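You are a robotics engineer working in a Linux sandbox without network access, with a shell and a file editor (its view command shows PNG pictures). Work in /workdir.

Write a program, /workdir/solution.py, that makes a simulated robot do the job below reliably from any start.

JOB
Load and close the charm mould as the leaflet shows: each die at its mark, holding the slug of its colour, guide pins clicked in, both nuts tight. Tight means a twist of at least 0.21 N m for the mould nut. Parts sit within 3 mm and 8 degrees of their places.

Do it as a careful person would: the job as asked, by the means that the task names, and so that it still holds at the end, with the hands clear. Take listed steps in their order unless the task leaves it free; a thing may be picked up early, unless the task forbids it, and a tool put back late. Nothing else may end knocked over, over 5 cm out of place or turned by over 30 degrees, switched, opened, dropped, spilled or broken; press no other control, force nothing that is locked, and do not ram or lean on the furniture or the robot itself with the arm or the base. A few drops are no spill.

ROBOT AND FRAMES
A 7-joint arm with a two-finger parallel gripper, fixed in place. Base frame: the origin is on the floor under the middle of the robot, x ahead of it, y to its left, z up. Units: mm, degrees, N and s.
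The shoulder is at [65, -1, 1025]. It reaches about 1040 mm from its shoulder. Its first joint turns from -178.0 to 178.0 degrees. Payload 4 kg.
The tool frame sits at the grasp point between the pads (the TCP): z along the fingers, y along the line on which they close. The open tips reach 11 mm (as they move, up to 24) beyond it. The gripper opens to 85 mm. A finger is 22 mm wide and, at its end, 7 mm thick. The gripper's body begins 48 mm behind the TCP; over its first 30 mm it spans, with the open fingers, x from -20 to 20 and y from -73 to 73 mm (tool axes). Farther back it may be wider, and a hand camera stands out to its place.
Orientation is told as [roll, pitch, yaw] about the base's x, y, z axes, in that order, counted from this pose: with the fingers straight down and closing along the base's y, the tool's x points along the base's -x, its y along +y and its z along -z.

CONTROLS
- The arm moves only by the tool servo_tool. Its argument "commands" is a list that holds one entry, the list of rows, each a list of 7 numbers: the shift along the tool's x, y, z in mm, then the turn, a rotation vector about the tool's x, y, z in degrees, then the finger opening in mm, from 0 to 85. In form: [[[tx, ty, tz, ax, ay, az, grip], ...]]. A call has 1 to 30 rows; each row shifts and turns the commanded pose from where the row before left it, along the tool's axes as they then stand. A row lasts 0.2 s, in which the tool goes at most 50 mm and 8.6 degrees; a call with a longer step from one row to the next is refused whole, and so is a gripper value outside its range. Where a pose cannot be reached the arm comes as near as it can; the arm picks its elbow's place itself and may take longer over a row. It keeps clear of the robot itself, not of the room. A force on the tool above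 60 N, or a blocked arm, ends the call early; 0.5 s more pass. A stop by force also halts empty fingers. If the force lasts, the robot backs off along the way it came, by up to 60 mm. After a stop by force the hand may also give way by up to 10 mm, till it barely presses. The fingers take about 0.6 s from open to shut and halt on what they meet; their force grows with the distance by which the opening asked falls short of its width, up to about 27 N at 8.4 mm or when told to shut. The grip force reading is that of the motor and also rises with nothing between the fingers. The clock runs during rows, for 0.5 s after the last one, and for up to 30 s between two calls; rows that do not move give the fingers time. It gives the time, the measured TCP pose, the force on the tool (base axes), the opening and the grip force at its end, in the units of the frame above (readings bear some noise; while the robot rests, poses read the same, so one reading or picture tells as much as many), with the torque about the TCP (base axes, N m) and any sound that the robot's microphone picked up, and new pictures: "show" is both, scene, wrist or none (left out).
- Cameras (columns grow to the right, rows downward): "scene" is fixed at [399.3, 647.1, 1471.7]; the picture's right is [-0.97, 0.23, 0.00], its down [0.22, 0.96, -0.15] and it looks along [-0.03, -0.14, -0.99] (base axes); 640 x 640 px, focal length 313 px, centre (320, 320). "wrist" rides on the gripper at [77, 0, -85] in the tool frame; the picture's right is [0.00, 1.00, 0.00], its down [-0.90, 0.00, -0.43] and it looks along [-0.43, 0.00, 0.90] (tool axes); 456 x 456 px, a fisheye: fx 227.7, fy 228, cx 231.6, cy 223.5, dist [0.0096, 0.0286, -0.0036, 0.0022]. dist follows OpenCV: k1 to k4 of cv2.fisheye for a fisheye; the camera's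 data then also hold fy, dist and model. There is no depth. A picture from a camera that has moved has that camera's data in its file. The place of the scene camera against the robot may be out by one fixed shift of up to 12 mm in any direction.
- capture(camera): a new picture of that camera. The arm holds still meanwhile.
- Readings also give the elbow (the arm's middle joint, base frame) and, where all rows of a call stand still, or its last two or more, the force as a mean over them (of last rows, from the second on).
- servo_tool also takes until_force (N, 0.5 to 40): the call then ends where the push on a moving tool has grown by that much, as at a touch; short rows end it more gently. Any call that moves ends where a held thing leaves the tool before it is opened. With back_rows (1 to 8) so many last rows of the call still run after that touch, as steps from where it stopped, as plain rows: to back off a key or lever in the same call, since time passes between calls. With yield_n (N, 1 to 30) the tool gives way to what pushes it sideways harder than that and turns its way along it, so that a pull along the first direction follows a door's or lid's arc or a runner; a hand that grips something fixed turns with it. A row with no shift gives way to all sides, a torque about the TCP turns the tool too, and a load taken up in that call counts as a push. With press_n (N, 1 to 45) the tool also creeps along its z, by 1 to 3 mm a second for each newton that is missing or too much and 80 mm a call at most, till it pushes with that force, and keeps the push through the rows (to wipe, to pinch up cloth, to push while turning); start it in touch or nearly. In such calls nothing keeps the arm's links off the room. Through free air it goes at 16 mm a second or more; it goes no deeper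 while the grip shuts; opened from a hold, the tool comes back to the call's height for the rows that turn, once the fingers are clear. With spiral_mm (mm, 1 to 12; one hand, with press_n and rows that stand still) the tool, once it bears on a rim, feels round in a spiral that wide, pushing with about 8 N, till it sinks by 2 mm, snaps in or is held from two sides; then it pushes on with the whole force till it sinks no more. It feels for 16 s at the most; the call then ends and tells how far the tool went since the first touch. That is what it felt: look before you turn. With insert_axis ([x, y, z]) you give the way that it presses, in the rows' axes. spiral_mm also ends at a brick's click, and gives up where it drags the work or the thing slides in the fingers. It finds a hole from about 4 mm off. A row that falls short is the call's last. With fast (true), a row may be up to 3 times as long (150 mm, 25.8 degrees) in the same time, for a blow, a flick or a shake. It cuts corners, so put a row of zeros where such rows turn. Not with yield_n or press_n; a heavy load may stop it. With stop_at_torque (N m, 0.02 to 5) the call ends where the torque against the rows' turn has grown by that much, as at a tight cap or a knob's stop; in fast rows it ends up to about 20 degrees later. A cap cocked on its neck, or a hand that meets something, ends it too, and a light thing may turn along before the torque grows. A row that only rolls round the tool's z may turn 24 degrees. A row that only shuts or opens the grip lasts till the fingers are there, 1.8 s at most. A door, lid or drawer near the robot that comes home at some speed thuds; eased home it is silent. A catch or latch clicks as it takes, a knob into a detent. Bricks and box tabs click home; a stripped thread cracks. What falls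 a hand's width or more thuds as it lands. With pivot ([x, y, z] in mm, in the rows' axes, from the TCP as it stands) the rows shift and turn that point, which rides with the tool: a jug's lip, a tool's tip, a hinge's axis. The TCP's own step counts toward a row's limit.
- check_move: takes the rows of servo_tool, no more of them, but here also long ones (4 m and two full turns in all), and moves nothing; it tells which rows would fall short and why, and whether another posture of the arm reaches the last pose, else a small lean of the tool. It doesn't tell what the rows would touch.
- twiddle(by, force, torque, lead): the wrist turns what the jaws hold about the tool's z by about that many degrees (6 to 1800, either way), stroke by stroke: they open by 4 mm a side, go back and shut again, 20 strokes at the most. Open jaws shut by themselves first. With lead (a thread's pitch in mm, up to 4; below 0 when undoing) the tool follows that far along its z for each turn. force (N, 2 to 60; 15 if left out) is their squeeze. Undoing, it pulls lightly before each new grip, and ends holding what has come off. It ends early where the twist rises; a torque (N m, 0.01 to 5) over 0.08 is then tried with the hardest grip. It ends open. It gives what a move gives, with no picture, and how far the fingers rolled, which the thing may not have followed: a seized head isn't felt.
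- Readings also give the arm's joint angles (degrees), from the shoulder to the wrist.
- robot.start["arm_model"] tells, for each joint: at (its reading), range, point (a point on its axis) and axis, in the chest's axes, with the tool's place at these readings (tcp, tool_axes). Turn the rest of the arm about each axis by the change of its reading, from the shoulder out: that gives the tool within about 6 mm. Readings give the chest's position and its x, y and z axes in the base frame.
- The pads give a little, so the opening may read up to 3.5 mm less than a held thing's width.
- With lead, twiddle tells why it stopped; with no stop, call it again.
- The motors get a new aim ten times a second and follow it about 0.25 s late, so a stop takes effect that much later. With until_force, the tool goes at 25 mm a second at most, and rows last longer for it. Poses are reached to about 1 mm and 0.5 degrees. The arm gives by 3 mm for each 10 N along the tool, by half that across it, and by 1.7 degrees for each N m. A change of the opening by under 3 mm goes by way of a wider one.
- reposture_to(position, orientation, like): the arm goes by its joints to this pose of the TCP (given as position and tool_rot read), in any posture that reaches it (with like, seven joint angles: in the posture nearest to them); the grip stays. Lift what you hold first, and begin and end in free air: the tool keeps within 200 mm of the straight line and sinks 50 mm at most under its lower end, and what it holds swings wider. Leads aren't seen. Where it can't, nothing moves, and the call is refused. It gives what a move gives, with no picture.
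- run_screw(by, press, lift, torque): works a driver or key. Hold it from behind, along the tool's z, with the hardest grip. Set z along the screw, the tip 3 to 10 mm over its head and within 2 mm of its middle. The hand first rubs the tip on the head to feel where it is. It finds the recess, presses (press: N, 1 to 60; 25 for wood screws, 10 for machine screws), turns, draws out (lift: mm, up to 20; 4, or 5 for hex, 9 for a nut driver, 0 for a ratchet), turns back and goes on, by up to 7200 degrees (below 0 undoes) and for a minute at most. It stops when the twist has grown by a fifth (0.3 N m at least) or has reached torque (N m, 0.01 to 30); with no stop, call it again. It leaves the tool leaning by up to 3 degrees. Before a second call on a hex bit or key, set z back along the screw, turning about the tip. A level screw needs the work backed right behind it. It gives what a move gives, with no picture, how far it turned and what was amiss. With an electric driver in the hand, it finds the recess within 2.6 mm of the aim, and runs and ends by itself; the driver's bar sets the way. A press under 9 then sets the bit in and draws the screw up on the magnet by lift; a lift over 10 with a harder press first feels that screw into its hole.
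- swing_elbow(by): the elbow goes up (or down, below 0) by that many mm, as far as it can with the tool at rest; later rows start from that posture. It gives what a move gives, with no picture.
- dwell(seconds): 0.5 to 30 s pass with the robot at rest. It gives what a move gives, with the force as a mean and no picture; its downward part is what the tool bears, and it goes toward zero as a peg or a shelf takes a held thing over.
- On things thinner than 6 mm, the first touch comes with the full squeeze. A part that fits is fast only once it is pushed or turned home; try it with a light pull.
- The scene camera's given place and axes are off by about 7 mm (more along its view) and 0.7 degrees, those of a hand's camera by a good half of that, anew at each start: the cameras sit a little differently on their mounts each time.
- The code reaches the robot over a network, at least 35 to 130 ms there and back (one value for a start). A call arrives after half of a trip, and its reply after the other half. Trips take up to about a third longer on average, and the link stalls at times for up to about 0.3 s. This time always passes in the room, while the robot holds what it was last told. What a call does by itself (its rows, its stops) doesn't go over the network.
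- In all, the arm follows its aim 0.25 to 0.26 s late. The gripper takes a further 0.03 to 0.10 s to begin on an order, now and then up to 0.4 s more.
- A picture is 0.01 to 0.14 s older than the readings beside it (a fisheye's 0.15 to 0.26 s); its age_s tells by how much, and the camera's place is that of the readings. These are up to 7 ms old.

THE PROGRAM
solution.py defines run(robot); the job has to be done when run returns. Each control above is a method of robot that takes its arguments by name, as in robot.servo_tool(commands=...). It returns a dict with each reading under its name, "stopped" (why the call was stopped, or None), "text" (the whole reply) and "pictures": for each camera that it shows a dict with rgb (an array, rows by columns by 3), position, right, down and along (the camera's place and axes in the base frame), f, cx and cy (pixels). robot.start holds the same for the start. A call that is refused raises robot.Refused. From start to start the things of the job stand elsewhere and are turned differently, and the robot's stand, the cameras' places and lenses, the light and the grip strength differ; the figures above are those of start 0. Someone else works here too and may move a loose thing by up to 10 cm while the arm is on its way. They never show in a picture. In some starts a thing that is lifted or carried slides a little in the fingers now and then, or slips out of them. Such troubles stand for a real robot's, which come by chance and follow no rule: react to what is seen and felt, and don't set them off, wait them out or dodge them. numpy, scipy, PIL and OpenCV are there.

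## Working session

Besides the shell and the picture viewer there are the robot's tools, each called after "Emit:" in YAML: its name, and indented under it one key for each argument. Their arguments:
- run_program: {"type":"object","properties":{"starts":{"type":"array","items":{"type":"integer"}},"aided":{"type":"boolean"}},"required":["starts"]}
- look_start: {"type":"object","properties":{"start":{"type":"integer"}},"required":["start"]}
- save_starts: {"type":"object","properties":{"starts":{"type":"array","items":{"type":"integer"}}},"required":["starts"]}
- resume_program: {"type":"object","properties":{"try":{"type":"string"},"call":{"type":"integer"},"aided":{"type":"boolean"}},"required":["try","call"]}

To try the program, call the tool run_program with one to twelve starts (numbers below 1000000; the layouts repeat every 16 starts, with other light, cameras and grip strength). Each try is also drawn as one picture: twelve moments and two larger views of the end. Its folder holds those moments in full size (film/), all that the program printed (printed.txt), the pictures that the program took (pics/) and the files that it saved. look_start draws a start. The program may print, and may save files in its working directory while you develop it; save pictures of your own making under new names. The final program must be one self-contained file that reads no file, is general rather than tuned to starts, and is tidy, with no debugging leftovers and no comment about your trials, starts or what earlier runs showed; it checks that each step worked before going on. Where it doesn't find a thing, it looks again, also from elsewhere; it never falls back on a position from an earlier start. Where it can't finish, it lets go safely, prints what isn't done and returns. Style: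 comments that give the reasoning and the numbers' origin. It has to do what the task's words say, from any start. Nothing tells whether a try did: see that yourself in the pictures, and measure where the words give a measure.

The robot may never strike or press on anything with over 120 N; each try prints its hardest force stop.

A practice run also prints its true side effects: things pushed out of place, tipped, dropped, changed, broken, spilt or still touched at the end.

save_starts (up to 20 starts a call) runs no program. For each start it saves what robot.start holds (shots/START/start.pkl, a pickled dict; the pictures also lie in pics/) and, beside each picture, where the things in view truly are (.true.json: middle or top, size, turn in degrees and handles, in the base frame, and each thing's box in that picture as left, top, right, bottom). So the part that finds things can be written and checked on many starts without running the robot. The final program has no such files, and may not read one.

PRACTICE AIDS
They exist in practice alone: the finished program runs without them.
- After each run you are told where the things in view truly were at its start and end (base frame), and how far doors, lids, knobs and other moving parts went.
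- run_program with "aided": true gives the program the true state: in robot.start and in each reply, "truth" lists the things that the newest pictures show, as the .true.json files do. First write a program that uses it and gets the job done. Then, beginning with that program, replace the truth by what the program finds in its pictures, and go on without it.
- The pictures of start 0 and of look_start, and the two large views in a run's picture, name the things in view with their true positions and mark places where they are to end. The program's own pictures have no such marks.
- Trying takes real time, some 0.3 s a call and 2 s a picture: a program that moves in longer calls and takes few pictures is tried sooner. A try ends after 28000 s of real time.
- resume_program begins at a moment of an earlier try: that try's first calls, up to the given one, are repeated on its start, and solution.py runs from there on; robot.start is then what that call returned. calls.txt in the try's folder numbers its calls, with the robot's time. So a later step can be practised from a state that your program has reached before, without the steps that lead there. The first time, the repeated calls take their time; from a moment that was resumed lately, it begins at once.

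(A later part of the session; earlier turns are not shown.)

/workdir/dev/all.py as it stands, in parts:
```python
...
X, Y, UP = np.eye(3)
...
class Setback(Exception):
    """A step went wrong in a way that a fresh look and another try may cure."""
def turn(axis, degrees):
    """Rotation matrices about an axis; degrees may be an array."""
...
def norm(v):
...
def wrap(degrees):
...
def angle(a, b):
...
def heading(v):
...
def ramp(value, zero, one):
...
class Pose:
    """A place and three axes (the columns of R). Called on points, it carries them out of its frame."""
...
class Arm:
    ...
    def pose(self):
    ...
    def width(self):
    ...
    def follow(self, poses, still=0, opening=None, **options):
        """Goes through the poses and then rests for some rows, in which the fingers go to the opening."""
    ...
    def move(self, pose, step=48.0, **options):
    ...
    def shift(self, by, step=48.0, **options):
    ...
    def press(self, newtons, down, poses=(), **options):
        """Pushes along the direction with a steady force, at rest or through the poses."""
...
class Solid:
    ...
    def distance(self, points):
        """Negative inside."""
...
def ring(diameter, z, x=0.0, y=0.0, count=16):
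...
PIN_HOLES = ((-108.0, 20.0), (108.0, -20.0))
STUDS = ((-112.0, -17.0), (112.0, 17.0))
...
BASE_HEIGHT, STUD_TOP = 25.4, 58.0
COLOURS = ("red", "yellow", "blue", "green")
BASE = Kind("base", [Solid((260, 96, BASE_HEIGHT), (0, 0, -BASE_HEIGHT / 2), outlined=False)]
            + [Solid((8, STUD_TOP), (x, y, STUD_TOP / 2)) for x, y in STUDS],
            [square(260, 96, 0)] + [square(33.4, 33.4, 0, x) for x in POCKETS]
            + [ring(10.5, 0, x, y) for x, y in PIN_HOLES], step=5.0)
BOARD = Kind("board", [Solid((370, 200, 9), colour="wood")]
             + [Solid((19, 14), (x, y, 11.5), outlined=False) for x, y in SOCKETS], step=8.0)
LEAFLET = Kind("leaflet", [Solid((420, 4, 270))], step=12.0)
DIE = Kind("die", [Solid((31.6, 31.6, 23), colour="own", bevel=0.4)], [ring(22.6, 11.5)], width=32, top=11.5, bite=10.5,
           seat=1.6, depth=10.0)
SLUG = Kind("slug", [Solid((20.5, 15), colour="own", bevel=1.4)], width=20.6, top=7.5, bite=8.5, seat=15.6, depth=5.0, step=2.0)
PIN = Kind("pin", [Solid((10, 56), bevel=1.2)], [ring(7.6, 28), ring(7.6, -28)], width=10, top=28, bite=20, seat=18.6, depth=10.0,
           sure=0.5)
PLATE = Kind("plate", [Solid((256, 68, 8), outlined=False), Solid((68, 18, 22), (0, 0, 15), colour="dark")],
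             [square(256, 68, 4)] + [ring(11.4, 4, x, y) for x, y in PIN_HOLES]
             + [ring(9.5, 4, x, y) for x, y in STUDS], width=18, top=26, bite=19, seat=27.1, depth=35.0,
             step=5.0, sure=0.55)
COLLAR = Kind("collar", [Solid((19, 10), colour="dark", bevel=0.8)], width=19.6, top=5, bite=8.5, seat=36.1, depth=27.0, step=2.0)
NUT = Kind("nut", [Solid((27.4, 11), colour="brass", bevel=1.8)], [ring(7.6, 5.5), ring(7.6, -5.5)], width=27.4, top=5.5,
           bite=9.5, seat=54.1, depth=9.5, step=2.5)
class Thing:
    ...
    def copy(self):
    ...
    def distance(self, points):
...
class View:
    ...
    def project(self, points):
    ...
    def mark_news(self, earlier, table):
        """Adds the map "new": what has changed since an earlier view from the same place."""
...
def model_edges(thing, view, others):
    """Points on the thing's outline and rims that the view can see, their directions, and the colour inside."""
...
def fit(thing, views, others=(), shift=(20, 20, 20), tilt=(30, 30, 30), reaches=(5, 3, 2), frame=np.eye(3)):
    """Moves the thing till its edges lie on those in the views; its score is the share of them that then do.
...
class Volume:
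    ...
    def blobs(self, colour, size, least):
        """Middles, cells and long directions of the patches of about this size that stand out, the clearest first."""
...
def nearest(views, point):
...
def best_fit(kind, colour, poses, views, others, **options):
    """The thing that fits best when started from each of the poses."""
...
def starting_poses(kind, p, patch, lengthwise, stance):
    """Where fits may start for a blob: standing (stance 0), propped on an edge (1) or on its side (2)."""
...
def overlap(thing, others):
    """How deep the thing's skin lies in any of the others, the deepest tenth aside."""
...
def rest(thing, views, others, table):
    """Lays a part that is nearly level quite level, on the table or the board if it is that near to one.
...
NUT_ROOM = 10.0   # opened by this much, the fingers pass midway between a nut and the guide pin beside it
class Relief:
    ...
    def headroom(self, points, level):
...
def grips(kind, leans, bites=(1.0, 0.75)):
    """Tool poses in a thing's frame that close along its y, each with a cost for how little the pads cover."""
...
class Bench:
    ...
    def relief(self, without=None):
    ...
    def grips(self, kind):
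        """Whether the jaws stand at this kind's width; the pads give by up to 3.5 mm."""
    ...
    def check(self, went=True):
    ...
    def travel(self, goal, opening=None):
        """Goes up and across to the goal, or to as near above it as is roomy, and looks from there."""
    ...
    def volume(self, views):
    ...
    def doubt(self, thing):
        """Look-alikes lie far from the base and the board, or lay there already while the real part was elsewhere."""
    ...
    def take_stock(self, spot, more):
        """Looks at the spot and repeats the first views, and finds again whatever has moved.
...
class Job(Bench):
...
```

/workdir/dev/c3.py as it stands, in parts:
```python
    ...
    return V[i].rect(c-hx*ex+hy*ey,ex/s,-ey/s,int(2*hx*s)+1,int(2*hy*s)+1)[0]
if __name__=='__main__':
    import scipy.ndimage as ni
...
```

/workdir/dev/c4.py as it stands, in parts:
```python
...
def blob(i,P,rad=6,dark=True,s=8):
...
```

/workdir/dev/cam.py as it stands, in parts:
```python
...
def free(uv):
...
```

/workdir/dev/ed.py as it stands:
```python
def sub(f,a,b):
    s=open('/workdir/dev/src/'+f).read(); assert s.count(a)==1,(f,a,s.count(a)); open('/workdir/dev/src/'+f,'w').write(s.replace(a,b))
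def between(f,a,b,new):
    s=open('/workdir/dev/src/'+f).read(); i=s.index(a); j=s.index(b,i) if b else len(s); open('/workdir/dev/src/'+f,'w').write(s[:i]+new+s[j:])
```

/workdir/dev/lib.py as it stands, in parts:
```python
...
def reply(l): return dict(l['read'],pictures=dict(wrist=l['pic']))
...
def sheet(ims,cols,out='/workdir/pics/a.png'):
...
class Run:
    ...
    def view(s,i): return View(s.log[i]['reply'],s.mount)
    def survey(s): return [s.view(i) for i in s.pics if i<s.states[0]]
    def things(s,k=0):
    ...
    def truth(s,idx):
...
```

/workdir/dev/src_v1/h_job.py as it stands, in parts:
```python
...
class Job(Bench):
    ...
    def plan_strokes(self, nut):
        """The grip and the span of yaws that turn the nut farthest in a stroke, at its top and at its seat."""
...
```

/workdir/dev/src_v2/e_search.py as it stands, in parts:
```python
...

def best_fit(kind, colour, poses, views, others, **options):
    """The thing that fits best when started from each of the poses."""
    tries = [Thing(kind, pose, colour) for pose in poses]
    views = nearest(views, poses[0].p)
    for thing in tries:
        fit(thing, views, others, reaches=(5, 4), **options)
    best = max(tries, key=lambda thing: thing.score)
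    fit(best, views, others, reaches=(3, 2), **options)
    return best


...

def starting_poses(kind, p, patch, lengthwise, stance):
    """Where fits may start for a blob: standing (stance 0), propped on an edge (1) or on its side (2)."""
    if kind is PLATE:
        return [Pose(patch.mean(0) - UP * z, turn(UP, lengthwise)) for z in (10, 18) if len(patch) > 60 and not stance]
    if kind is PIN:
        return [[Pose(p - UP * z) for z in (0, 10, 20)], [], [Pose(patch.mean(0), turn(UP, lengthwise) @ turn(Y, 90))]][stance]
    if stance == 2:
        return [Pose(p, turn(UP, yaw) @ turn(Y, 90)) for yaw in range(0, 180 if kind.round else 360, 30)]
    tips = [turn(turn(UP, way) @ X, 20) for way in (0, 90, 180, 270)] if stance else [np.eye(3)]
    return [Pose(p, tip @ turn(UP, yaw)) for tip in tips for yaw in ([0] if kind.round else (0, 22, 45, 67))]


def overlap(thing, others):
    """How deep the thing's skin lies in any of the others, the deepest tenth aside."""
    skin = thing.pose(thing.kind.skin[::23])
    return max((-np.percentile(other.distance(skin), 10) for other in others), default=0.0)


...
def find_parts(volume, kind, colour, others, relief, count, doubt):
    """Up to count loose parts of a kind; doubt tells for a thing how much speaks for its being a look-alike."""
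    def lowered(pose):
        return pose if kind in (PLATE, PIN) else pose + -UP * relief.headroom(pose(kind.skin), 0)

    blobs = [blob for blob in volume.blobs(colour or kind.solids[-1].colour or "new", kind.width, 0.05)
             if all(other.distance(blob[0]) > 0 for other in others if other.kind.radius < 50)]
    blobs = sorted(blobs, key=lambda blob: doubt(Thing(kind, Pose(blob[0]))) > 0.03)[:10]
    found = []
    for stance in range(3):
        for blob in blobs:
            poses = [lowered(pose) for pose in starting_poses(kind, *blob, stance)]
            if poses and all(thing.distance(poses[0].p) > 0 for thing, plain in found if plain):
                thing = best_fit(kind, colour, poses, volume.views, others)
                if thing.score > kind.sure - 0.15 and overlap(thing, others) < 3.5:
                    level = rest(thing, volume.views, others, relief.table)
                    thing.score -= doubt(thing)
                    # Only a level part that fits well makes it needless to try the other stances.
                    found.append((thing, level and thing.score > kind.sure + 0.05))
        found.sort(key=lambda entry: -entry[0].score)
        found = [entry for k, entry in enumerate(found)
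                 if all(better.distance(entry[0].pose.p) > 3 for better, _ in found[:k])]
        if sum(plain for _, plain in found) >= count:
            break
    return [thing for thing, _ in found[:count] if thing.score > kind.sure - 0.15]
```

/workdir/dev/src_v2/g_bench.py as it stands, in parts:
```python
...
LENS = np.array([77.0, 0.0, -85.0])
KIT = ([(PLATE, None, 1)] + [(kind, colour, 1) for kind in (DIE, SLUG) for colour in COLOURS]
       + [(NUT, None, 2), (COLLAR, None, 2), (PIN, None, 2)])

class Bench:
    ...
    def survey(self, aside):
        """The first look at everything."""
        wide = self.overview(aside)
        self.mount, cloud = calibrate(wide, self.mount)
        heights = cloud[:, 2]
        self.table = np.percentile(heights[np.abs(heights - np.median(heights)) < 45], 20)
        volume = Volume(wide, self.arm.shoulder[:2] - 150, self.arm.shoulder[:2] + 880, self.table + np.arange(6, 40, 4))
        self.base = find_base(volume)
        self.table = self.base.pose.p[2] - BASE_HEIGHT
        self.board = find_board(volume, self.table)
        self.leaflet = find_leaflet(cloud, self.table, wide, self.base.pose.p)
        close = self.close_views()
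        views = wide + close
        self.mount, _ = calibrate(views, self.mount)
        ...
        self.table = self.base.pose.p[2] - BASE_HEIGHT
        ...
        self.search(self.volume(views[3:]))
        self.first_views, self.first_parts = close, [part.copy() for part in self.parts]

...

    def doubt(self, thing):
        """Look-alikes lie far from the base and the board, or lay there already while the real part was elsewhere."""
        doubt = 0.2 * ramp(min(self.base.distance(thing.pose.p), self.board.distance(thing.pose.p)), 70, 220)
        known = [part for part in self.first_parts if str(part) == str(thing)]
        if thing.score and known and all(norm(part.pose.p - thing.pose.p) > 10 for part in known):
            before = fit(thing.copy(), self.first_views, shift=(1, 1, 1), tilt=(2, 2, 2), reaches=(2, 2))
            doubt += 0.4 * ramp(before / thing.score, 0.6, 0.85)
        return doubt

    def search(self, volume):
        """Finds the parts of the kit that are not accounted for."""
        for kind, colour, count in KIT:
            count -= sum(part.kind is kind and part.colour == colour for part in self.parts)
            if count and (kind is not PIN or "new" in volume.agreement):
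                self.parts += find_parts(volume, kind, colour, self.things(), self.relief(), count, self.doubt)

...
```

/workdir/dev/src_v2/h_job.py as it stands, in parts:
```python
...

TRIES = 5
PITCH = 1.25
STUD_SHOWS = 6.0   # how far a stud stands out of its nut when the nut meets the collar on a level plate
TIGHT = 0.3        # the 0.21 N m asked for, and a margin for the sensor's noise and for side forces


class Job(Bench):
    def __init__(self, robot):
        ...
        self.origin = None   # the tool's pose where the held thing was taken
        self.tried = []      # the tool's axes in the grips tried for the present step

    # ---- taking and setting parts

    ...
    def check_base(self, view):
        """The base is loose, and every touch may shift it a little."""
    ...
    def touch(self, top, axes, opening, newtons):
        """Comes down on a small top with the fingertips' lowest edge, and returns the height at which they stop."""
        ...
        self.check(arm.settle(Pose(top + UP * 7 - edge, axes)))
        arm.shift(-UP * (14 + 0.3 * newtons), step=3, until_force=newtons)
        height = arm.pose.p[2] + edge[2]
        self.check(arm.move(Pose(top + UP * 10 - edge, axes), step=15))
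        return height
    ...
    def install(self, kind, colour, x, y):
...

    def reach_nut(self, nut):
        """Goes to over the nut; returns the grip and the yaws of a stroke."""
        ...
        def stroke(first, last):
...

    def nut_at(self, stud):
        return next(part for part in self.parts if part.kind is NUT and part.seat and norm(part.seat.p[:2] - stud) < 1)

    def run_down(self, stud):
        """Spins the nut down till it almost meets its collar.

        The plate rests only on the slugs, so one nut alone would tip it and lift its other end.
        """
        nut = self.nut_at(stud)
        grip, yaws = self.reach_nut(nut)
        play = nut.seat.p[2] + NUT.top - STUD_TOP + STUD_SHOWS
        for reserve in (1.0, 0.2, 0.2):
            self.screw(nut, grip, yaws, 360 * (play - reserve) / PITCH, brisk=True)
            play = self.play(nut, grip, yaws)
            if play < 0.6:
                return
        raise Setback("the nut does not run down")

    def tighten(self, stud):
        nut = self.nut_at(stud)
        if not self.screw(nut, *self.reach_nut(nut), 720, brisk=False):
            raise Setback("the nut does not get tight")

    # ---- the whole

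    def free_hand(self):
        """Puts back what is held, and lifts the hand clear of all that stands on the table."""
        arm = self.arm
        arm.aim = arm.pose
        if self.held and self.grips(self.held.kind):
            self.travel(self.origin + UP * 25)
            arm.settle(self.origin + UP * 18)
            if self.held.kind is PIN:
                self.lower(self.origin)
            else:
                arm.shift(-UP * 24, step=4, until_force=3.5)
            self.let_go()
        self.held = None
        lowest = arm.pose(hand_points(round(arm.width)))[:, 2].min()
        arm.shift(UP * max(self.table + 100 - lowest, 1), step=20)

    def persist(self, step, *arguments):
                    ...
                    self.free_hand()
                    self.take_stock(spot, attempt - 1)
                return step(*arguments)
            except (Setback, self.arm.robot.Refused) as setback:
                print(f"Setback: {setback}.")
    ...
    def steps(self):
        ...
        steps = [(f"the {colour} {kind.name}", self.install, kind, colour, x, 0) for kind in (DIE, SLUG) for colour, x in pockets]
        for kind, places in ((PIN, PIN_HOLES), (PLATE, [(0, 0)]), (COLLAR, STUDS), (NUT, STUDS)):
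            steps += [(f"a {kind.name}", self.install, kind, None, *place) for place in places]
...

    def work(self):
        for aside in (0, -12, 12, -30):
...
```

```bash
cd /workdir/dev; python - <<'E'
from ed import *
between('h_job.py','TRIES = 5','class Job','''TRIES = 5
PITCH = 1.25
NUT_HOME = 47.0   # a nut's height over the base when it meets its collar on a level plate
TIGHT = 0.35      # the 0.21 N m asked for, and four times the torque sensor's noise


''')
sub('h_job.py','''        self.tried = []      # the tool's axes in the grips tried for the present step
''','''        self.tried = []      # the tool's axes in the grips tried for the present step
        self.strokes = {}    # for each nut, the grip and the yaws with which it is turned
''')
sub('h_job.py','''        arm.shift(-UP * (14 + 0.3 * newtons), step=3, until_force=newtons)
        height = arm.pose.p[2] + edge[2]
''','''        if not arm.shift(-UP * (16 + 0.3 * newtons), step=3, until_force=newtons):
            # After a stop the hand may hang a millimetre clear.
            arm.press(3, -UP)
        height = arm.pose.p[2] + edge[2]
''')
between('h_job.py','    def reach_nut','    # ---- the whole','''    def nut_at(self, stud):
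        return next((part for part in self.parts if part.kind is NUT and part.seat and norm(part.seat.p[:2] - stud) < 1), None)

    def reach_nut(self, nut):
        """Goes to over the nut, turned as in the middle of a stroke."""
        places = [self.base.pose([*nut.seat.p[:2], z]) for z in (NUT.seat, NUT_HOME - 1)]
        if nut not in self.strokes:
            self.strokes[nut] = plan_strokes(self.arm, self.relief(nut), places)
        grip, yaws = self.strokes[nut]
        self.check_base(self.travel(Pose(places[0] + UP * 25, turn(UP, yaws.mean())) @ grip, opening=NUT.width + NUT_ROOM))

    def play(self, nut):
        """Feels how far the nut still has to go: the tips come down on the stud, and then astride it on the nut."""
        grip, yaws = self.strokes[nut]
        axes = turn(UP, yaws.mean()) @ grip.R
        stud = self.base.pose([*nut.seat.p[:2], STUD_TOP])
        shows = self.touch(stud + UP * 2, axes, 0, 3) - self.touch(stud - UP * 2, axes, 15, 3)
        if shows > 9:
            nut.seat = None
            raise Setback("the nut is not on its stud")
        nut.seat.p[2] = STUD_TOP - shows - NUT.top
        return nut.seat.p[2] - NUT_HOME

    def screw(self, nut, degrees):
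        """Turns the nut down by so many degrees (up, below 0). If it gets tight, returns after how many it did."""
        arm = self.arm
        grip, yaws = self.strokes[nut]
        way, first = (1, yaws[0]) if degrees > 0 else (-1, yaws[-1])
        centre = self.base.pose(nut.seat.p)
        # An upright hand only rolls, which it may do three times as fast while the nut runs free.
        fast = bool(grip.R[2, 2] < -0.999 and abs(degrees) > 200)

        def hold(turned):
            return Pose(centre - UP * way * PITCH * turned / 360, turn(UP, first - way * turned)) @ grip

        def arc(start, end, lift=0):
            count = int(abs(end - start) / (22.6 if fast else 7.6)) + 1
            return [hold(turned) + UP * lift for turned in np.linspace(start, end, count + 1)[1:]]

        def yield_sideways():
            # The arm gives by 0.15 mm a newton; the side force points to the stud's true place.
            centre[:2] += 0.06 * np.array(arm.reply["contact_force"])[:2]

        arm.grip(NUT.width + NUT_ROOM)
        self.check(arm.move(hold(0) + UP * 14, step=20, still=1))
        done, twist = 0.0, 0.0
        while done < abs(degrees) - 5 and twist < TIGHT:
            self.check(arm.move(hold(0), until_force=6))
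            arm.grip(0)
            if not self.grips(NUT):
                arm.grip(NUT.width + NUT_ROOM)
                raise Setback("the jaws did not close on the nut")
            yield_sideways()
            turned = span = min(np.ptp(yaws), abs(degrees) - done)
            if not arm.follow(arc(0, span), fast=fast, stop_at_torque=0.22 if way > 0 else 2.0):
                self.check("torque" in str(arm.reply["stopped"]))
                # A stop tells only of a peak in passing: go on in small steps and read the twist at rest.
                turned = wrap(way * (first - heading((arm.aim @ grip.inverse).R[:, 0])) - 120) + 120
                while turned < span and twist < TIGHT:
                    turned += 2.5 if twist > 0.15 else 5
                    self.check(arm.follow([hold(turned)], still=1))
                    twist = way * arm.twist(centre)
            yield_sideways()
            arm.grip(NUT.width + NUT_ROOM)
            done += turned
            # Going back above the nut, the fingers cannot brush it and undo the stroke.
            back = arc(turned, 0, 14) if done < abs(degrees) - 5 and twist < TIGHT else []
            self.check(arm.follow([hold(turned) + UP * 14] + back, fast=fast))
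            nut.seat.p[2] = max(nut.seat.p[2] - way * PITCH * turned / 360, NUT_HOME - 1)
            centre[2] = self.base.pose(nut.seat.p)[2]
        self.check(arm.shift(UP * 14))
        return done if twist >= TIGHT else None

    def run_down(self, stud):
        """Sets a nut on the stud and spins it down till it almost meets its collar.

        The plate rests only on the slugs, so one nut alone would tip it and lift its other end.
        """
        if not self.nut_at(stud):
            self.install(NUT, None, *stud)
        nut = self.nut_at(stud)
        self.reach_nut(nut)
        play = NUT.seat - NUT_HOME if nut.seat.p[2] == NUT.seat else self.play(nut)
        for _ in range(4):
            if play < 1.6:
                return
            self.screw(nut, 360 * (play - 1.0) / PITCH)
            play = self.play(nut)
        raise Setback("the nut does not run down")

    def tighten(self):
        """Tightens the nuts by turns, a little at a time, till neither gives any more, and feels that the plate is level."""
        for _ in range(3):
            nuts = sorted(map(self.nut_at, STUDS), key=lambda nut: -nut.seat.p[2])
            firm = 0
            for nut in nuts * 10:
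                self.reach_nut(nut)
                turned = self.screw(nut, 135)
                firm = 0 if turned is None else firm + 1 if turned < 30 else 1
                if firm == 2:
                    break
            else:
                raise Setback("the nuts do not get tight")
            plays = {}
            for nut in sorted(nuts, key=lambda other: other is not nut):
                self.reach_nut(nut)
                plays[nut] = self.play(nut)
            low, high = sorted(plays, key=plays.get)
            if plays[high] < 2.0:
                return
            # The plate rocks about the outer slug, whose distances from the studs are about as 1 to 5.
            self.reach_nut(low)
            self.screw(low, -360 * (plays[high] / 5 + 0.4) / PITCH)
            self.run_down(high.seat.p[:2])
        raise Setback("the plate does not get level")

''')
between('h_job.py','        for kind, places in ((PIN, PIN_HOLES)','    def work','''        for kind, places in ((PIN, PIN_HOLES), (PLATE, [(0, 0)]), (COLLAR, STUDS)):
            steps += [(f"a {kind.name}", self.install, kind, None, *place) for place in places]
        return steps + [("a nut", self.run_down, stud) for stud in STUDS] + [("tightening the nuts", self.tighten)]

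''')
E
sed -i 's/^_wrap(Job, .reach_nut.*/_wrap(Job, "reach_nut", lambda s, r, n: f"lean {angle(s.strokes[n][0].R[:,2],-UP):.0f} {np.ptp(s.strokes[n][1]):.0f}")/' hook1.py; grep -n reach_nut hook1.py
```

```text
24:_wrap(Job, "reach_nut", lambda s, r, n: f"lean {angle(s.strokes[n][0].R[:,2],-UP):.0f} {np.ptp(s.strokes[n][1]):.0f}")
```

```bash
cd /workdir/dev; python - <<'E'
from ed import *
between('h_job.py','        if not self.nut_at(stud):','    def tighten','''        fresh = not self.nut_at(stud)
        if fresh:
            self.install(NUT, None, *stud)
        nut = self.nut_at(stud)
        self.reach_nut(nut)
        play = NUT.seat - NUT_HOME if fresh else self.play(nut)
        for _ in range(4):
            if play < 1.6 or self.screw(nut, 360 * (play - 1.0) / PITCH) is not None:
                return
            play = self.play(nut)
        raise Setback("the nut does not run down")

''')
between('h_job.py','''            low, high = sorted(plays''','''        raise Setback("the plate does not get level")''','''            low, high = sorted(plays, key=plays.get)
            if plays[high] < 2.0:
                return
            # The plate has rocked about an outer slug, whose distances from the studs are about as 1 to 5.
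            for nut, back in ((high, 0.6), (low, plays[high] / 5 + 0.5)):
                self.reach_nut(nut)
                self.screw(nut, -360 * back / PITCH)
            for nut in (low, high):
                self.run_down(nut.seat.p[:2])
''')
sub('h_job.py','''                    self.take_stock(spot, attempt - 1)
''','''                    self.take_stock(spot, attempt - 1)
                    self.strokes = {}
''')
E
cat > v1.py <<'E'
from lib import *
r=Run('014_start64'); V=r.survey(); T=r.truth(r.pics[:14])
g=[t for t in T if t.kind is DIE and t.colour=='green'][0]; print(g.pose.p,g.tilt)
ims=[];ms=[]
for v in V[3:]:
    uv=v.project(g.pose.p)
    h=40
    ims.append(cv2.resize(cv2.getRectSubPix((v.rgb[...,::-1]*255).astype(np.uint8),(2*h,2*h),tuple(map(float,uv))),None,fx=2,fy=2,interpolation=cv2.INTER_CUBIC))
    ms.append(cv2.cvtColor(cv2.resize(cv2.getRectSubPix((v.maps['green']//2+v.maps['clear']//4),(2*h,2*h),tuple(map(float,uv))),None,fx=2,fy=2),cv2.COLOR_GRAY2BGR))
sheet(ims[:6]+ms[:6]+ims[6:]+[ims[0]*0]+ms[6:],6)
class B(Bench):
    def __init__(s): pass
b=B(); th=r.things(0); b.base,b.board,b.leaflet=th[:3]; b.parts=[t for t in th[3:] if not (t.kind is DIE and t.colour=='green')]; b.held=None; b.table=r.table; b.first_parts=[]
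vol=b.volume(V[3:])
for p,patch,l in vol.blobs('green',32,0.02)[:20]: print(p,len(patch),round(b.doubt(Thing(DIE,Pose(p))),2),[str(o) for o in b.things() if o.kind.radius<50 and o.distance(p)<=0])
for t in b.parts: print(t,t.pose.p,round(t.score,2))
for yaw in (0,22,45,67):
    t=best_fit(DIE,'green',[Pose(g.pose.p,turn(UP,yaw))],vol.views,b.things()); print(yaw,t.score,t.pose.p-g.pose.p,overlap(t,b.things()))
E
python v1.py
```

```text
[430. 364. 800.] 0
[346.29 835.49 796.27] 127 0.02 []
[491.29 380.49 796.27] 48 0.0 ['green slug']
[423.79 365.49 789.27] 62 0.0 []
[256.29 595.49 817.27] 16 0.0 []
[346.29 772.99 824.27] 80 0.0 []
[346.29 740.49 838.27] 84 0.0 []
pin [695.98 300.66 816.44] 0.8
pin [657.04 261.64 816.9 ] 0.75
plate [554.65 427.91 802.13] 0.78
red die [474.79 318.58 800.74] 0.83
yellow die [285.52 425.87 791.7 ] 0.76
blue die [463.1  250.24 791.72] 0.87
red slug [456.47 415.99 796.71] 0.82
yellow slug [529.65 342.67 796.77] 0.83
blue slug [419.66 452.74 796.7 ] 0.8
green slug [493.48 379.27 796.73] 0.73
nut [613.99 202.   794.75] 0.83
nut [566.88 232.32 794.72] 0.82
collar [526.91 183.79 785.25] 0.93
collar [430.95 300.04 785.24] 0.88
0 0.37634136491462794 [-0.06 -0.14 -0.32] 1.1144265417472523
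22 0.7082102002726058 [-0.5  -0.24 -0.23] 0.9740867517032598
45 0.7096044825837177 [-0.5  -0.24 -0.24] 0.9940393079306545
67 0.7093520104757757 [-0.49 -0.23 -0.23] 0.9898593463992938
```

View /workdir/pics/a.png

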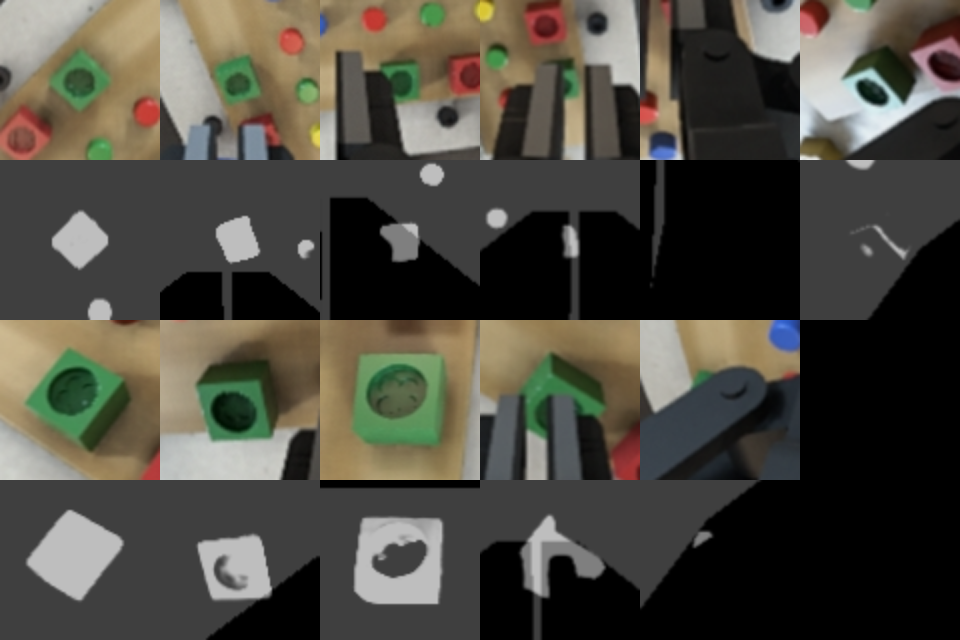

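```bash
cd /workdir/dev; cat >> v1.py <<'E'
p,patch,l=vol.blobs('green',32,0.02)[2]
rel=b.relief()
print('centroid',patch.mean(0))
for name,q in (('peak',p),('cent',patch.mean(0))):
  for reaches in ((5,4),(9,6,4),(8,5,4)):
    o=[]
    for pose in starting_poses(DIE,q,patch,l,0):
        pose=pose+-UP*rel.headroom(pose(DIE.skin),0); t=Thing(DIE,pose,'green'); fit(t,nearest(vol.views,pose.p),b.things(),reaches=reaches); o.append((round(t.score,2),(t.pose.p-g.pose.p).round(0).tolist()))
    print(name,reaches,(pose.p-g.pose.p).round(1),o)
k=1
E
python v1.py | tail -7; cat g8.py
```

```text
centroid [421.73 364.77 789.27]
peak (5, 4) [-6.2  1.5  0.8] [(np.float64(0.2), [-6.0, 1.0, -1.0]), (np.float64(0.23), [-5.0, 1.0, -2.0]), (np.float64(0.33), [-4.0, 3.0, 1.0]), (np.float64(0.19), [-5.0, 1.0, -1.0])]
peak (9, 6, 4) [-6.2  1.5  0.8] [(np.float64(0.36), [-2.0, 1.0, -1.0]), (np.float64(0.7), [-0.0, -0.0, -0.0]), (np.float64(0.69), [-0.0, -0.0, -0.0]), (np.float64(0.67), [-0.0, -0.0, -0.0])]
peak (8, 5, 4) [-6.2  1.5  0.8] [(np.float64(0.31), [-3.0, 1.0, -1.0]), (np.float64(0.69), [-0.0, -0.0, -0.0]), (np.float64(0.7), [-0.0, -0.0, -0.0]), (np.float64(0.58), [-0.0, 0.0, -0.0])]
cent (5, 4) [-8.3  0.8  0.8] [(np.float64(0.2), [-7.0, 0.0, -1.0]), (np.float64(0.22), [-7.0, 1.0, -1.0]), (np.float64(0.22), [-8.0, 0.0, 0.0]), (np.float64(0.2), [-7.0, 0.0, -1.0])]
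cent (9, 6, 4) [-8.3  0.8  0.8] [(np.float64(0.29), [-4.0, 1.0, -2.0]), (np.float64(0.26), [-6.0, 0.0, 0.0]), (np.float64(0.65), [-0.0, -0.0, -0.0]), (np.float64(0.35), [-2.0, -0.0, -1.0])]
cent (8, 5, 4) [-8.3  0.8  0.8] [(np.float64(0.2), [-6.0, 1.0, -0.0]), (np.float64(0.24), [-6.0, 1.0, 1.0]), (np.float64(0.3), [-3.0, 2.0, 4.0]), (np.float64(0.24), [-4.0, -0.0, -3.0])]
from lib import *
import resource
for name in sys.argv[1:]:
    r=Run(name); r.mount=r.m0; V=r.survey(); T=r.truth([i for i in r.pics if i<r.states[0]])
    class R: start=r.log[0]['reply']
    j=Job(R); t0=time.process_time(); j.overview=lambda a:V[:7]; j.close_views=lambda:V[7:]; j.survey(0)
    def err(th): return min([norm(o.pose.p-th.pose.p) for o in T if o.kind is th.kind and (th.kind is not DIE or o.colour==th.colour)],default=-1)
    print(name,f'{time.process_time()-t0:.0f}s {resource.getrusage(0).ru_maxrss>>10}MB table {j.table:.1f} lf {j.leaflet and round(j.leaflet.score,2)} n={len(j.parts)}',' '.join(f'{t.kind.name[:3]}{t.score*100:.0f}'+(f'/ERR{err(t):.0f}' if err(t)>2.5 else '')+(f'/t{angle(t.pose.R[:,2],UP):.0f}' if angle(t.pose.R[:,2],UP)>1 else '') for t in [j.base]+j.parts))
```

```bash
cd /workdir/dev; cat > g10.py <<'E'
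# replay of take_stock episodes: g10.py RUN [episode ...]
from lib import *
def episode(r,e):
    a,b=r.states[1+2*e],r.states[2+2*e]
    class R: start=r.log[0]['reply']
    j=Job(R); j.mount=r.mount; j.table=r.table
    th=r.things(1+2*e); j.base,j.board=th[:2]; j.leaflet=th[2] if th[2].kind is LEAFLET else None; j.parts=[t for t in th if t.kind not in (BASE,BOARD,LEAFLET)]
    j.first_views=r.survey()[-7:]; j.first_parts=[t for t in r.things(0) if t.kind not in (BASE,BOARD,LEAFLET)]
    idx=[i for i in r.pics if a<i<b]; V=[r.view(i) for i in idx]
    it=iter(V[3:10]); j.views_round=lambda *a:V[:3]; j.travel=lambda *a,**k:next(it); j.overview=lambda a:V[10:]
    return j,V,r.truth(idx),len(V)>10
def report(j,T):
    def err(th): return min([norm(o.pose.p-th.pose.p) for o in T if o.kind is th.kind and (th.kind is not DIE or o.colour==th.colour)],default=-1)
    return f'n={len(j.parts)} '+' '.join(f'{t.kind.name[:3]}{t.score*100:.0f}'+(f'/ERR{err(t):.0f}' if err(t)>2.5 else '')+(f'/t{angle(t.pose.R[:,2],UP):.0f}' if angle(t.pose.R[:,2],UP)>1 else '') for t in [j.base]+j.parts if not t.seat)
if __name__=='__main__':
  for name in sys.argv[1:]:
    name,*es=name.split(':'); r=Run(name)
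    for e in map(int,es) if es else range((len(r.states)-1)//2):
        j,V,T,more=episode(r,e)
        if len(V)<10: continue
        t0=time.process_time()
        try: j.take_stock(np.zeros(3),int(more)); o=report(j,T)
        except Setback as x: o=str(x)
        print(name,e,len(V),f'{time.process_time()-t0:.0f}s',o,flush=True)
E
for s in 64 69 70 72 78; do echo $s $(grep -c "> stock" /workdir/runs/014_start$s/dbg.txt); done; (python g10.py 014_start64:0:1 014_start69 > o1.txt 2>&1 &  python g10.py 014_start78 014_start72 > o2.txt 2>&1; wait); cat o1.txt o2.txt
```

```text
64 4
69 6
70 4
72 1
78 7
014_start64 0 10 13s n=14 bas79 pin80 pin78 pla78 slu88 slu88 slu77 slu77 nut82 nut83 col94 col83
014_start64 1 17 14s n=14 bas81 pin77 pin72 pla76 slu84 slu81 slu78 slu74 nut77 nut77 col84 col77
014_start69 0 10 7s n=15 bas81 pin80 pin61 pla70 slu81 slu84 nut80 nut75 col90 col93 slu79
014_start69 1 17 8s n=15 bas80 pin74 pin63 pla69 slu87 slu84 nut75 nut66 col95 col91 slu83
014_start69 2 10 10s n=15 bas78 pin76 pla71 nut81 nut75 col92 col90 pin79
014_start69 3 10 6s n=15 bas74 nut78 nut81
014_start69 4 10 6s the mould is not to be seen
014_start78 0 10 9s n=15 bas78 pin80 pin80 pla75 die86 die77 slu90 slu79 slu88 slu77 nut91 nut83 col87 col87 die85
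014_start78 1 17 11s n=15 bas79 pin77 pin81 pla79 die91 die83 slu91 slu89 slu90 slu84 nut92 nut88 col92 col93 die87
014_start78 2 10 9s n=15 bas83 pin82 pin79 pla79 die83 slu90 slu87 slu89 slu84 nut89 nut85 col91 col92 die88
014_start78 3 10 11s n=15 bas84 pla77 nut87 nut79 col82 col84 pin43/ERR9/t90
014_start78 4 17 12s n=15 bas78 pla78 nut90 nut85 col91 col90 pin55/ERR39/t9
014_start78 5 17 12s n=15 bas84 pla78 nut90 nut86 col84 col83 pin50/ERR11
014_start78 6 17 14s n=15 bas81 pla79 nut89 nut85 col90 col91 pin54/ERR38/t20
014_start72 0 10 9s n=15 bas87 nut79 nut87/t23 col91 pla76 col71
```

```bash
cd /workdir/dev; python - <<'E'
from ed import *
sub('e_search.py','''def best_fit(kind, colour, poses, views, others, **options):
    """The thing that fits best when started from each of the poses."""''','''def best_fit(kind, colour, poses, views, others, reaches=(5, 4), **options):
    """The thing that fits best when started from each of the poses."""''')
sub('e_search.py','''        fit(thing, views, others, reaches=(5, 4), **options)''','''        fit(thing, views, others, reaches=reaches, **options)''')
sub('e_search.py','''                thing = best_fit(kind, colour, poses, volume.views, others)
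''','''                # Glare may shift a blob by a fifth of the part's width.
                thing = best_fit(kind, colour, poses, volume.views, others, reaches=(max(kind.width // 3.4, 5), 5, 4))
''')
E
(python g8.py 013_start{48,50,53,54,56,62} > o1.txt 2>&1 &  python g8.py 014_start{64,66,69,70,72,78} > o2.txt 2>&1; wait); cat o1.txt o2.txt; python g10.py 014_start64:0:1
```

```text
013_start48 45s 365MB table 779.0 lf 0.58 n=15 bas83 pin81 pin73 pla73 die76 die78 die87 die67 slu87 slu83 slu86 slu82 nut81 nut81 col93 col89
013_start50 36s 419MB table 780.3 lf 0.51 n=15 bas81 pin78 pin79 pla73 die82 die84 die85 die76 slu84 slu82 slu84 slu83 nut84 nut83 col92 col77
013_start53 59s 419MB table 780.1 lf 0.62 n=15 bas82 pin82 pin70 pla73 die87 die80/t19 die87 die78 slu91 slu85 slu90 slu86 nut76 nut66 col95 col94
013_start54 62s 419MB table 780.2 lf 0.79 n=15 bas88 pin80 pin80 pla77 die88 die87 die90/t19 die89 slu88 slu87 slu85 slu82 nut90 nut85 col90 col86/t90
013_start56 64s 438MB table 779.6 lf 0.78 n=15 bas83 pin81 pin78/t1 pla76 die84 die85 die87/t23 die83 slu80 slu85 slu80 slu76 nut79 nut76/t26 col92 col87
013_start62 31s 438MB table 779.1 lf 0.73 n=15 bas82 pin73 pin71 pla76 die82 die78 die83 die72 slu79 slu76 slu78 slu70 nut87 nut80 col84 col81
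014_start64 45s 380MB table 780.2 lf 0.77 n=15 bas82 pin80 pin75 pla76 die82 die76 die88 die63 slu82 slu83 slu82 slu74 nut83 nut83 col94 col88
014_start66 35s 450MB table 779.7 lf 0.58 n=15 bas84 pin81 pin78 pla75 die87 die86 die85 die76 slu86 slu83 slu84 slu82 nut83 nut78 col91 col82
014_start69 54s 479MB table 779.9 lf 0.59 n=15 bas80 pin79/t1 pin70/t1 pla69 die79 die70/t20 die84 die71 slu89 slu83 slu87 slu83 nut74 nut71 col92 col89
014_start70 64s 479MB table 780.0 lf 0.73 n=15 bas80 pin74 pin76 pla70 die81 die84 die82/t19 die84 slu84 slu85 slu81 slu78 nut87 nut81 col90 col78/t90
014_start72 67s 479MB table 780.4 lf 0.83 n=14 bas88 pin78 pin79 pla80 die90 die89 die91/t24 die87 slu86 slu85 slu89 slu79 nut85 nut80/t24 col92
014_start78 33s 503MB table 780.0 lf 0.67 n=15 bas86 pin79 pin78 pla82 die89 die87 die83 die80 slu90 slu85 slu90 slu82 nut88 nut84 col90 col89
014_start64 0 10 16s n=14 bas79 pin80 pin78 pla78 slu88 slu88 slu77 slu77 nut82 nut83 col94 col83
014_start64 1 17 18s n=14 bas81 pin77 pin72 pla76 slu84 slu81 slu78 slu74 nut77 nut77 col84 col77
```

```bash
cd /workdir/dev; cat > v2.py <<'E'
from g10 import *
def crops(V,p,m,h=36,out='/workdir/pics/a.png',cols=7,things=()):
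    ims=[];ms=[]
    for v in V:
        uv=v.project(p)
        if not (0<uv[0]<456 and 0<uv[1]<456): continue
        im=cv2.resize(cv2.getRectSubPix((v.rgb[...,::-1]*255).astype(np.uint8),(2*h,2*h),tuple(map(float,uv))),(144,144),interpolation=cv2.INTER_CUBIC)
        for t in things:
            for q in v.project(model_edges(t,v,[])[0]): cv2.circle(im,tuple(((q-uv+h)*72/h).round().astype(int).tolist()),0,(255,0,255),-1)
        ims.append(im)
        ms.append(cv2.cvtColor(cv2.resize(cv2.getRectSubPix((v.maps.get(m,v.maps['clear']*0)//4*3+v.maps['clear']//4),(2*h,2*h),tuple(map(float,uv))),(144,144)),cv2.COLOR_GRAY2BGR))
    o=[]
    for k in range(0,len(ims),cols):
        pad=[ims[0]*0]*(cols-len(ims[k:k+cols])); o+=ims[k:k+cols]+pad+ms[k:k+cols]+pad
    sheet(o,cols,out)
if __name__=='__main__':
    r=Run('014_start64'); j,V,T,more=episode(r,0); g=[t for t in T if t.kind is DIE and t.colour=='green'][0]
    j.parts=[t for t in j.parts if not (t.kind is DIE and t.colour=='green')]
    vol=j.volume(V); print(g.pose.p)
    for p,patch,l in vol.blobs('green',32,0.02)[:8]: print(p,len(patch))
    t=best_fit(DIE,'green',[g.pose],V,j.things()); print(t.score,j.doubt(t),[round(fit(t.copy(),[v],j.things(),shift=(.1,)*3,tilt=(.1,)*3,reaches=(2,)),2) for v in V])
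    crops(V,g.pose.p,'green',things=[t])
    r=Run('014_start72'); V=r.survey(); T=r.truth(r.pics[:14]); th=r.things(0)
    c=[t for t in T if t.kind is COLLAR]; print([(t.pose.p,t.tilt) for t in c],[t.pose.p for t in th if t.kind is COLLAR])
    c=[t for t in c if all(norm(t.pose.p-o.pose.p)>5 for o in th if o.kind is COLLAR)][0]
    crops(V[3:],c.pose.p,'dark',out='/workdir/pics/b.png')
    j.base,j.board,j.leaflet=th[:3]; j.parts=th[3:]; j.table=r.table; j.first_parts=[]
    vol=j.volume(V[3:])
    for p,patch,l in vol.blobs('dark',19.6,0.05)[:30]: print(p,len(patch),round(j.doubt(Thing(DIE,Pose(p))),2),[str(o) for o in j.things() if o.kind.radius<50 and o.distance(p)<=0])
    t=best_fit(COLLAR,None,[c.pose],V[3:],j.things()); print(t.score,t.pose.p)
E
python v2.py
```

```text
[430. 364. 800.]
[491.14 380.49 796.27] 50
[423.64 360.49 789.27] 85
[253.64 595.49 810.27] 14
[348.64 747.99 831.27] 77
[443.64 312.99 782.27] 349
[473.64 340.49 831.27] 43
0.8004952821818295 0.4 [np.float64(0.83), 0.0, np.float64(0.66), 0.0, np.float64(0.69), np.float64(0.86), np.float64(0.72), np.float64(0.78), np.float64(0.61), 0.0]
[(array([283., 308., 785.]), 0), (array([499.,  94., 785.]), 0)] [array([283.31, 307.94, 785.39])]
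[286.51 307.79 789.38] 49 0.0 ['collar']
[539.01 302.79 817.38] 229 0.0 []
[499.01 342.79 817.38] 231 0.0 []
[501.51 102.79 796.38] 70 0.0 []
[176.51 467.79 810.38] 129 0.0 []
[-85.99 -74.71 803.38] 409 0.2 []
[236.51 837.79 810.38] 148 0.15 []
[216.51 840.29 824.38] 298 0.17 []
[206.51 502.79 796.38] 102 0.0 []
[606.51 -74.71 789.38] 521 0.06 []
[446.51 837.79 796.38] 394 0.2 []
[-65.99 532.79 803.38] 404 0.14 []
[ 84.01 -74.71 810.38] 611 0.2 []
[284.01 577.79 803.38] 88 0.0 []
[-85.99  25.29 810.38] 748 0.2 []
[244.01 535.29 803.38] 120 0.0 []
[251.51 522.79 810.38] 110 0.0 []
[226.51 715.29 817.38] 54 0.04 []
[-85.99 -49.71 789.38] 277 0.2 []
[-88.49 -39.71 796.38] 334 0.2 []
[-55.99 -62.21 789.38] 277 0.2 []
[-48.49 -49.71 803.38] 409 0.2 []
[-35.99 -29.71 824.38] 605 0.2 []
[-85.99  -7.21 824.38] 608 0.2 []
[209.01 730.29 789.38] 293 0.07 []
[241.51 695.29 796.38] 549 0.01 []
[-65.99 382.79 831.38] 975 0.15 []
[ 34.01 -69.71 796.38] 433 0.2 []
[364.01 -77.21 796.38] 1119 0.2 []
[434.01 795.29 831.38] 382 0.18 []
0.8418390667158931 [499.46  93.83 785.71]
```

View /workdir/pics/a.png

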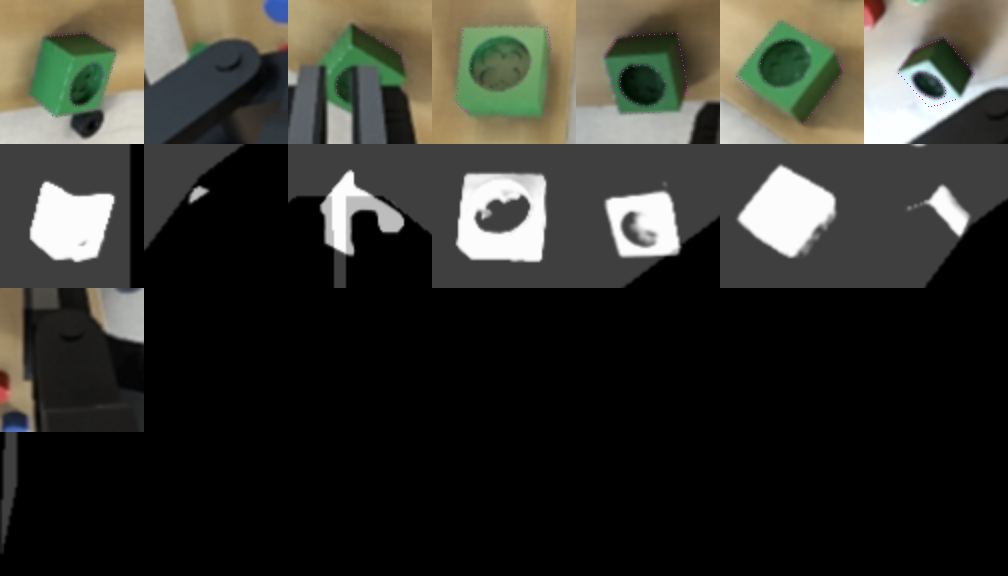

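View /workdir/pics/b.png

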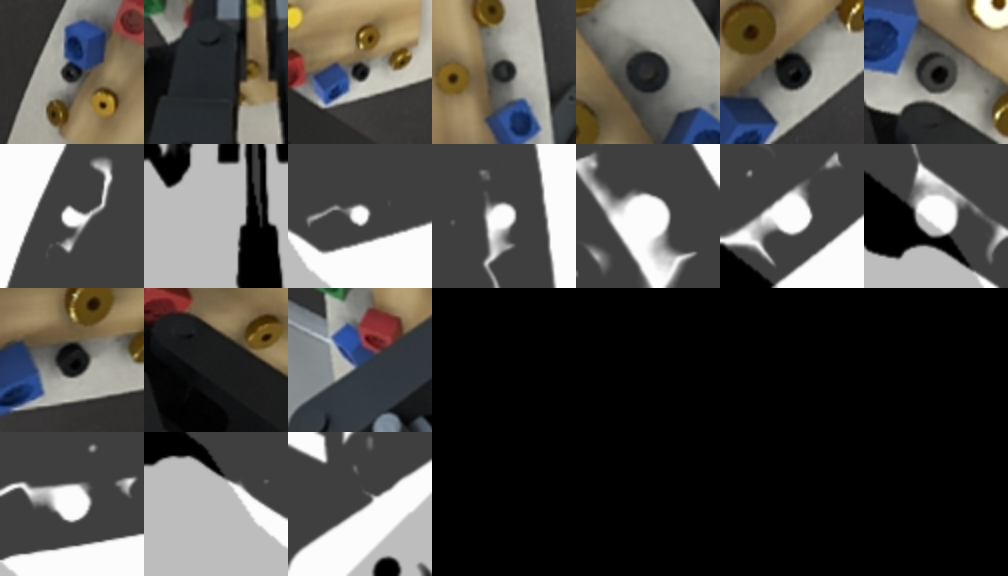

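```bash
cd /workdir/dev; python - <<'E'
from ed import *
between('e_search.py','def starting_poses','def overlap','''def starting_poses(kind, p, patch, lengthwise, stance):
    """Where fits may start for a blob."""
    if kind is PLATE:
        return [Pose(patch.mean(0) - UP * z, turn(UP, lengthwise)) for z in (10, 18) if len(patch) > 60 and stance == "standing"]
    if stance == "lying":
        return [Pose(p, turn(UP, yaw) @ turn(Y, 90)) for yaw in range(0, 180 if kind.round else 360, 30)]
    places, tips, yaws = [p], [np.eye(3)], [0] if kind.round else (0, 22, 45, 67)
    if stance == "beside":
        # A shadow or glare may draw a blob aside.
        places, yaws = p + ring(14, 0, count=6)[1:], yaws[::2]
    if stance == "propped":
        tips = [turn(turn(UP, way) @ X, 20) for way in (0, 90, 180, 270)]
    return [Pose(place, tip @ turn(UP, yaw)) for place in places for tip in tips for yaw in yaws]


''')
sub('e_search.py','''    for stance in range(3):''','''    for stance in ("standing", "propped", "beside", "lying"):''')
between('g_bench.py','    def doubt','    def search','''    def doubt(self, thing):
        """Look-alikes lie far from the base and the board, are printed on the leaflet, or lay there already
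        while the real parts were elsewhere."""
        p = thing.pose.p
        doubt = 0.2 * ramp(min(self.base.distance(p), self.board.distance(p)), 70, 220)
        if self.leaflet:
            doubt += 0.3 * ramp(self.leaflet.distance(p), 12, 6)
        known = [part for part in self.first_parts if str(part) == str(thing) and norm(part.pose.p - p) > 10]
        if thing.score and len(known) == KIT[thing.kind, thing.colour]:
            before = fit(thing.copy(), self.first_views, shift=(1, 1, 1), tilt=(2, 2, 2), reaches=(2, 2))
            doubt += 0.4 * ramp(before / thing.score, 0.6, 0.85)
        return doubt

''')
sub('g_bench.py','''KIT = ([(PLATE, None, 1)] + [(kind, colour, 1) for kind in (DIE, SLUG) for colour in COLOURS]
       + [(NUT, None, 2), (COLLAR, None, 2), (PIN, None, 2)])''','''KIT = {(PLATE, None): 1, **{(kind, colour): 1 for kind in (DIE, SLUG) for colour in COLOURS},
       (NUT, None): 2, (COLLAR, None): 2, (PIN, None): 2}''')
sub('g_bench.py','for kind, colour, count in KIT:','for (kind, colour), count in KIT.items():')
sub('g_bench.py','[part.copy() for part in self.parts]','[part.copy() for part in self.parts if part.score > part.kind.sure]')
sub('g10.py'.replace('g10.py','../g10.py'),"j.first_parts=[t for t in r.things(0) if t.kind not in (BASE,BOARD,LEAFLET)]","j.first_parts=[t for t in r.things(0) if t.kind not in (BASE,BOARD,LEAFLET) and t.score>t.kind.sure]")
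E
python g8.py 014_start72 & python g10.py 014_start64:0:1; wait
cat > v3.py <<'E'
from v2 import *
r=Run('014_start78')
for e,out in ((3,'a'),(5,'b')):
    j,V,T,more=episode(r,e)
    P=[t for t in T if t.kind is PIN]; print([(t.pose.p,t.tilt,heading(t.pose.R[:,0])) for t in P])
    pin=[t for t in P if t.tilt>45][0]
    for view, first in zip(V[3:10], j.first_views[::-1]): view.mark_news(first, j.table)
    crops(V,pin.pose.p,'new',h=50,out=f'/workdir/pics/{out}.png')
E
python v3.py
```

```text
014_start64 0 10 7s n=15 bas79 pin80 pin78 pla78 slu88 slu88 slu77 slu77 nut82 nut83 col94 col83 die77
014_start64 1 17 7s n=15 bas81 pin77 pin72 pla76 slu84 slu81 slu78 slu74 nut77 nut77 col84 col77 die71
014_start72 81s 389MB table 780.4 lf 0.83 n=15 bas88 pin78 pin79 pla80 die90 die89 die91/t24 die87 slu86 slu85 slu89 slu79 nut85 nut80/t24 col92 col84
[(array([274., 608., 824.]), 1, np.float64(-52.0)), (array([481., 262., 794.]), 90, np.float64(57.0))]
[(array([274., 608., 824.]), 1, np.float64(-52.0)), (array([481., 262., 794.]), 90, np.float64(57.0))]
```

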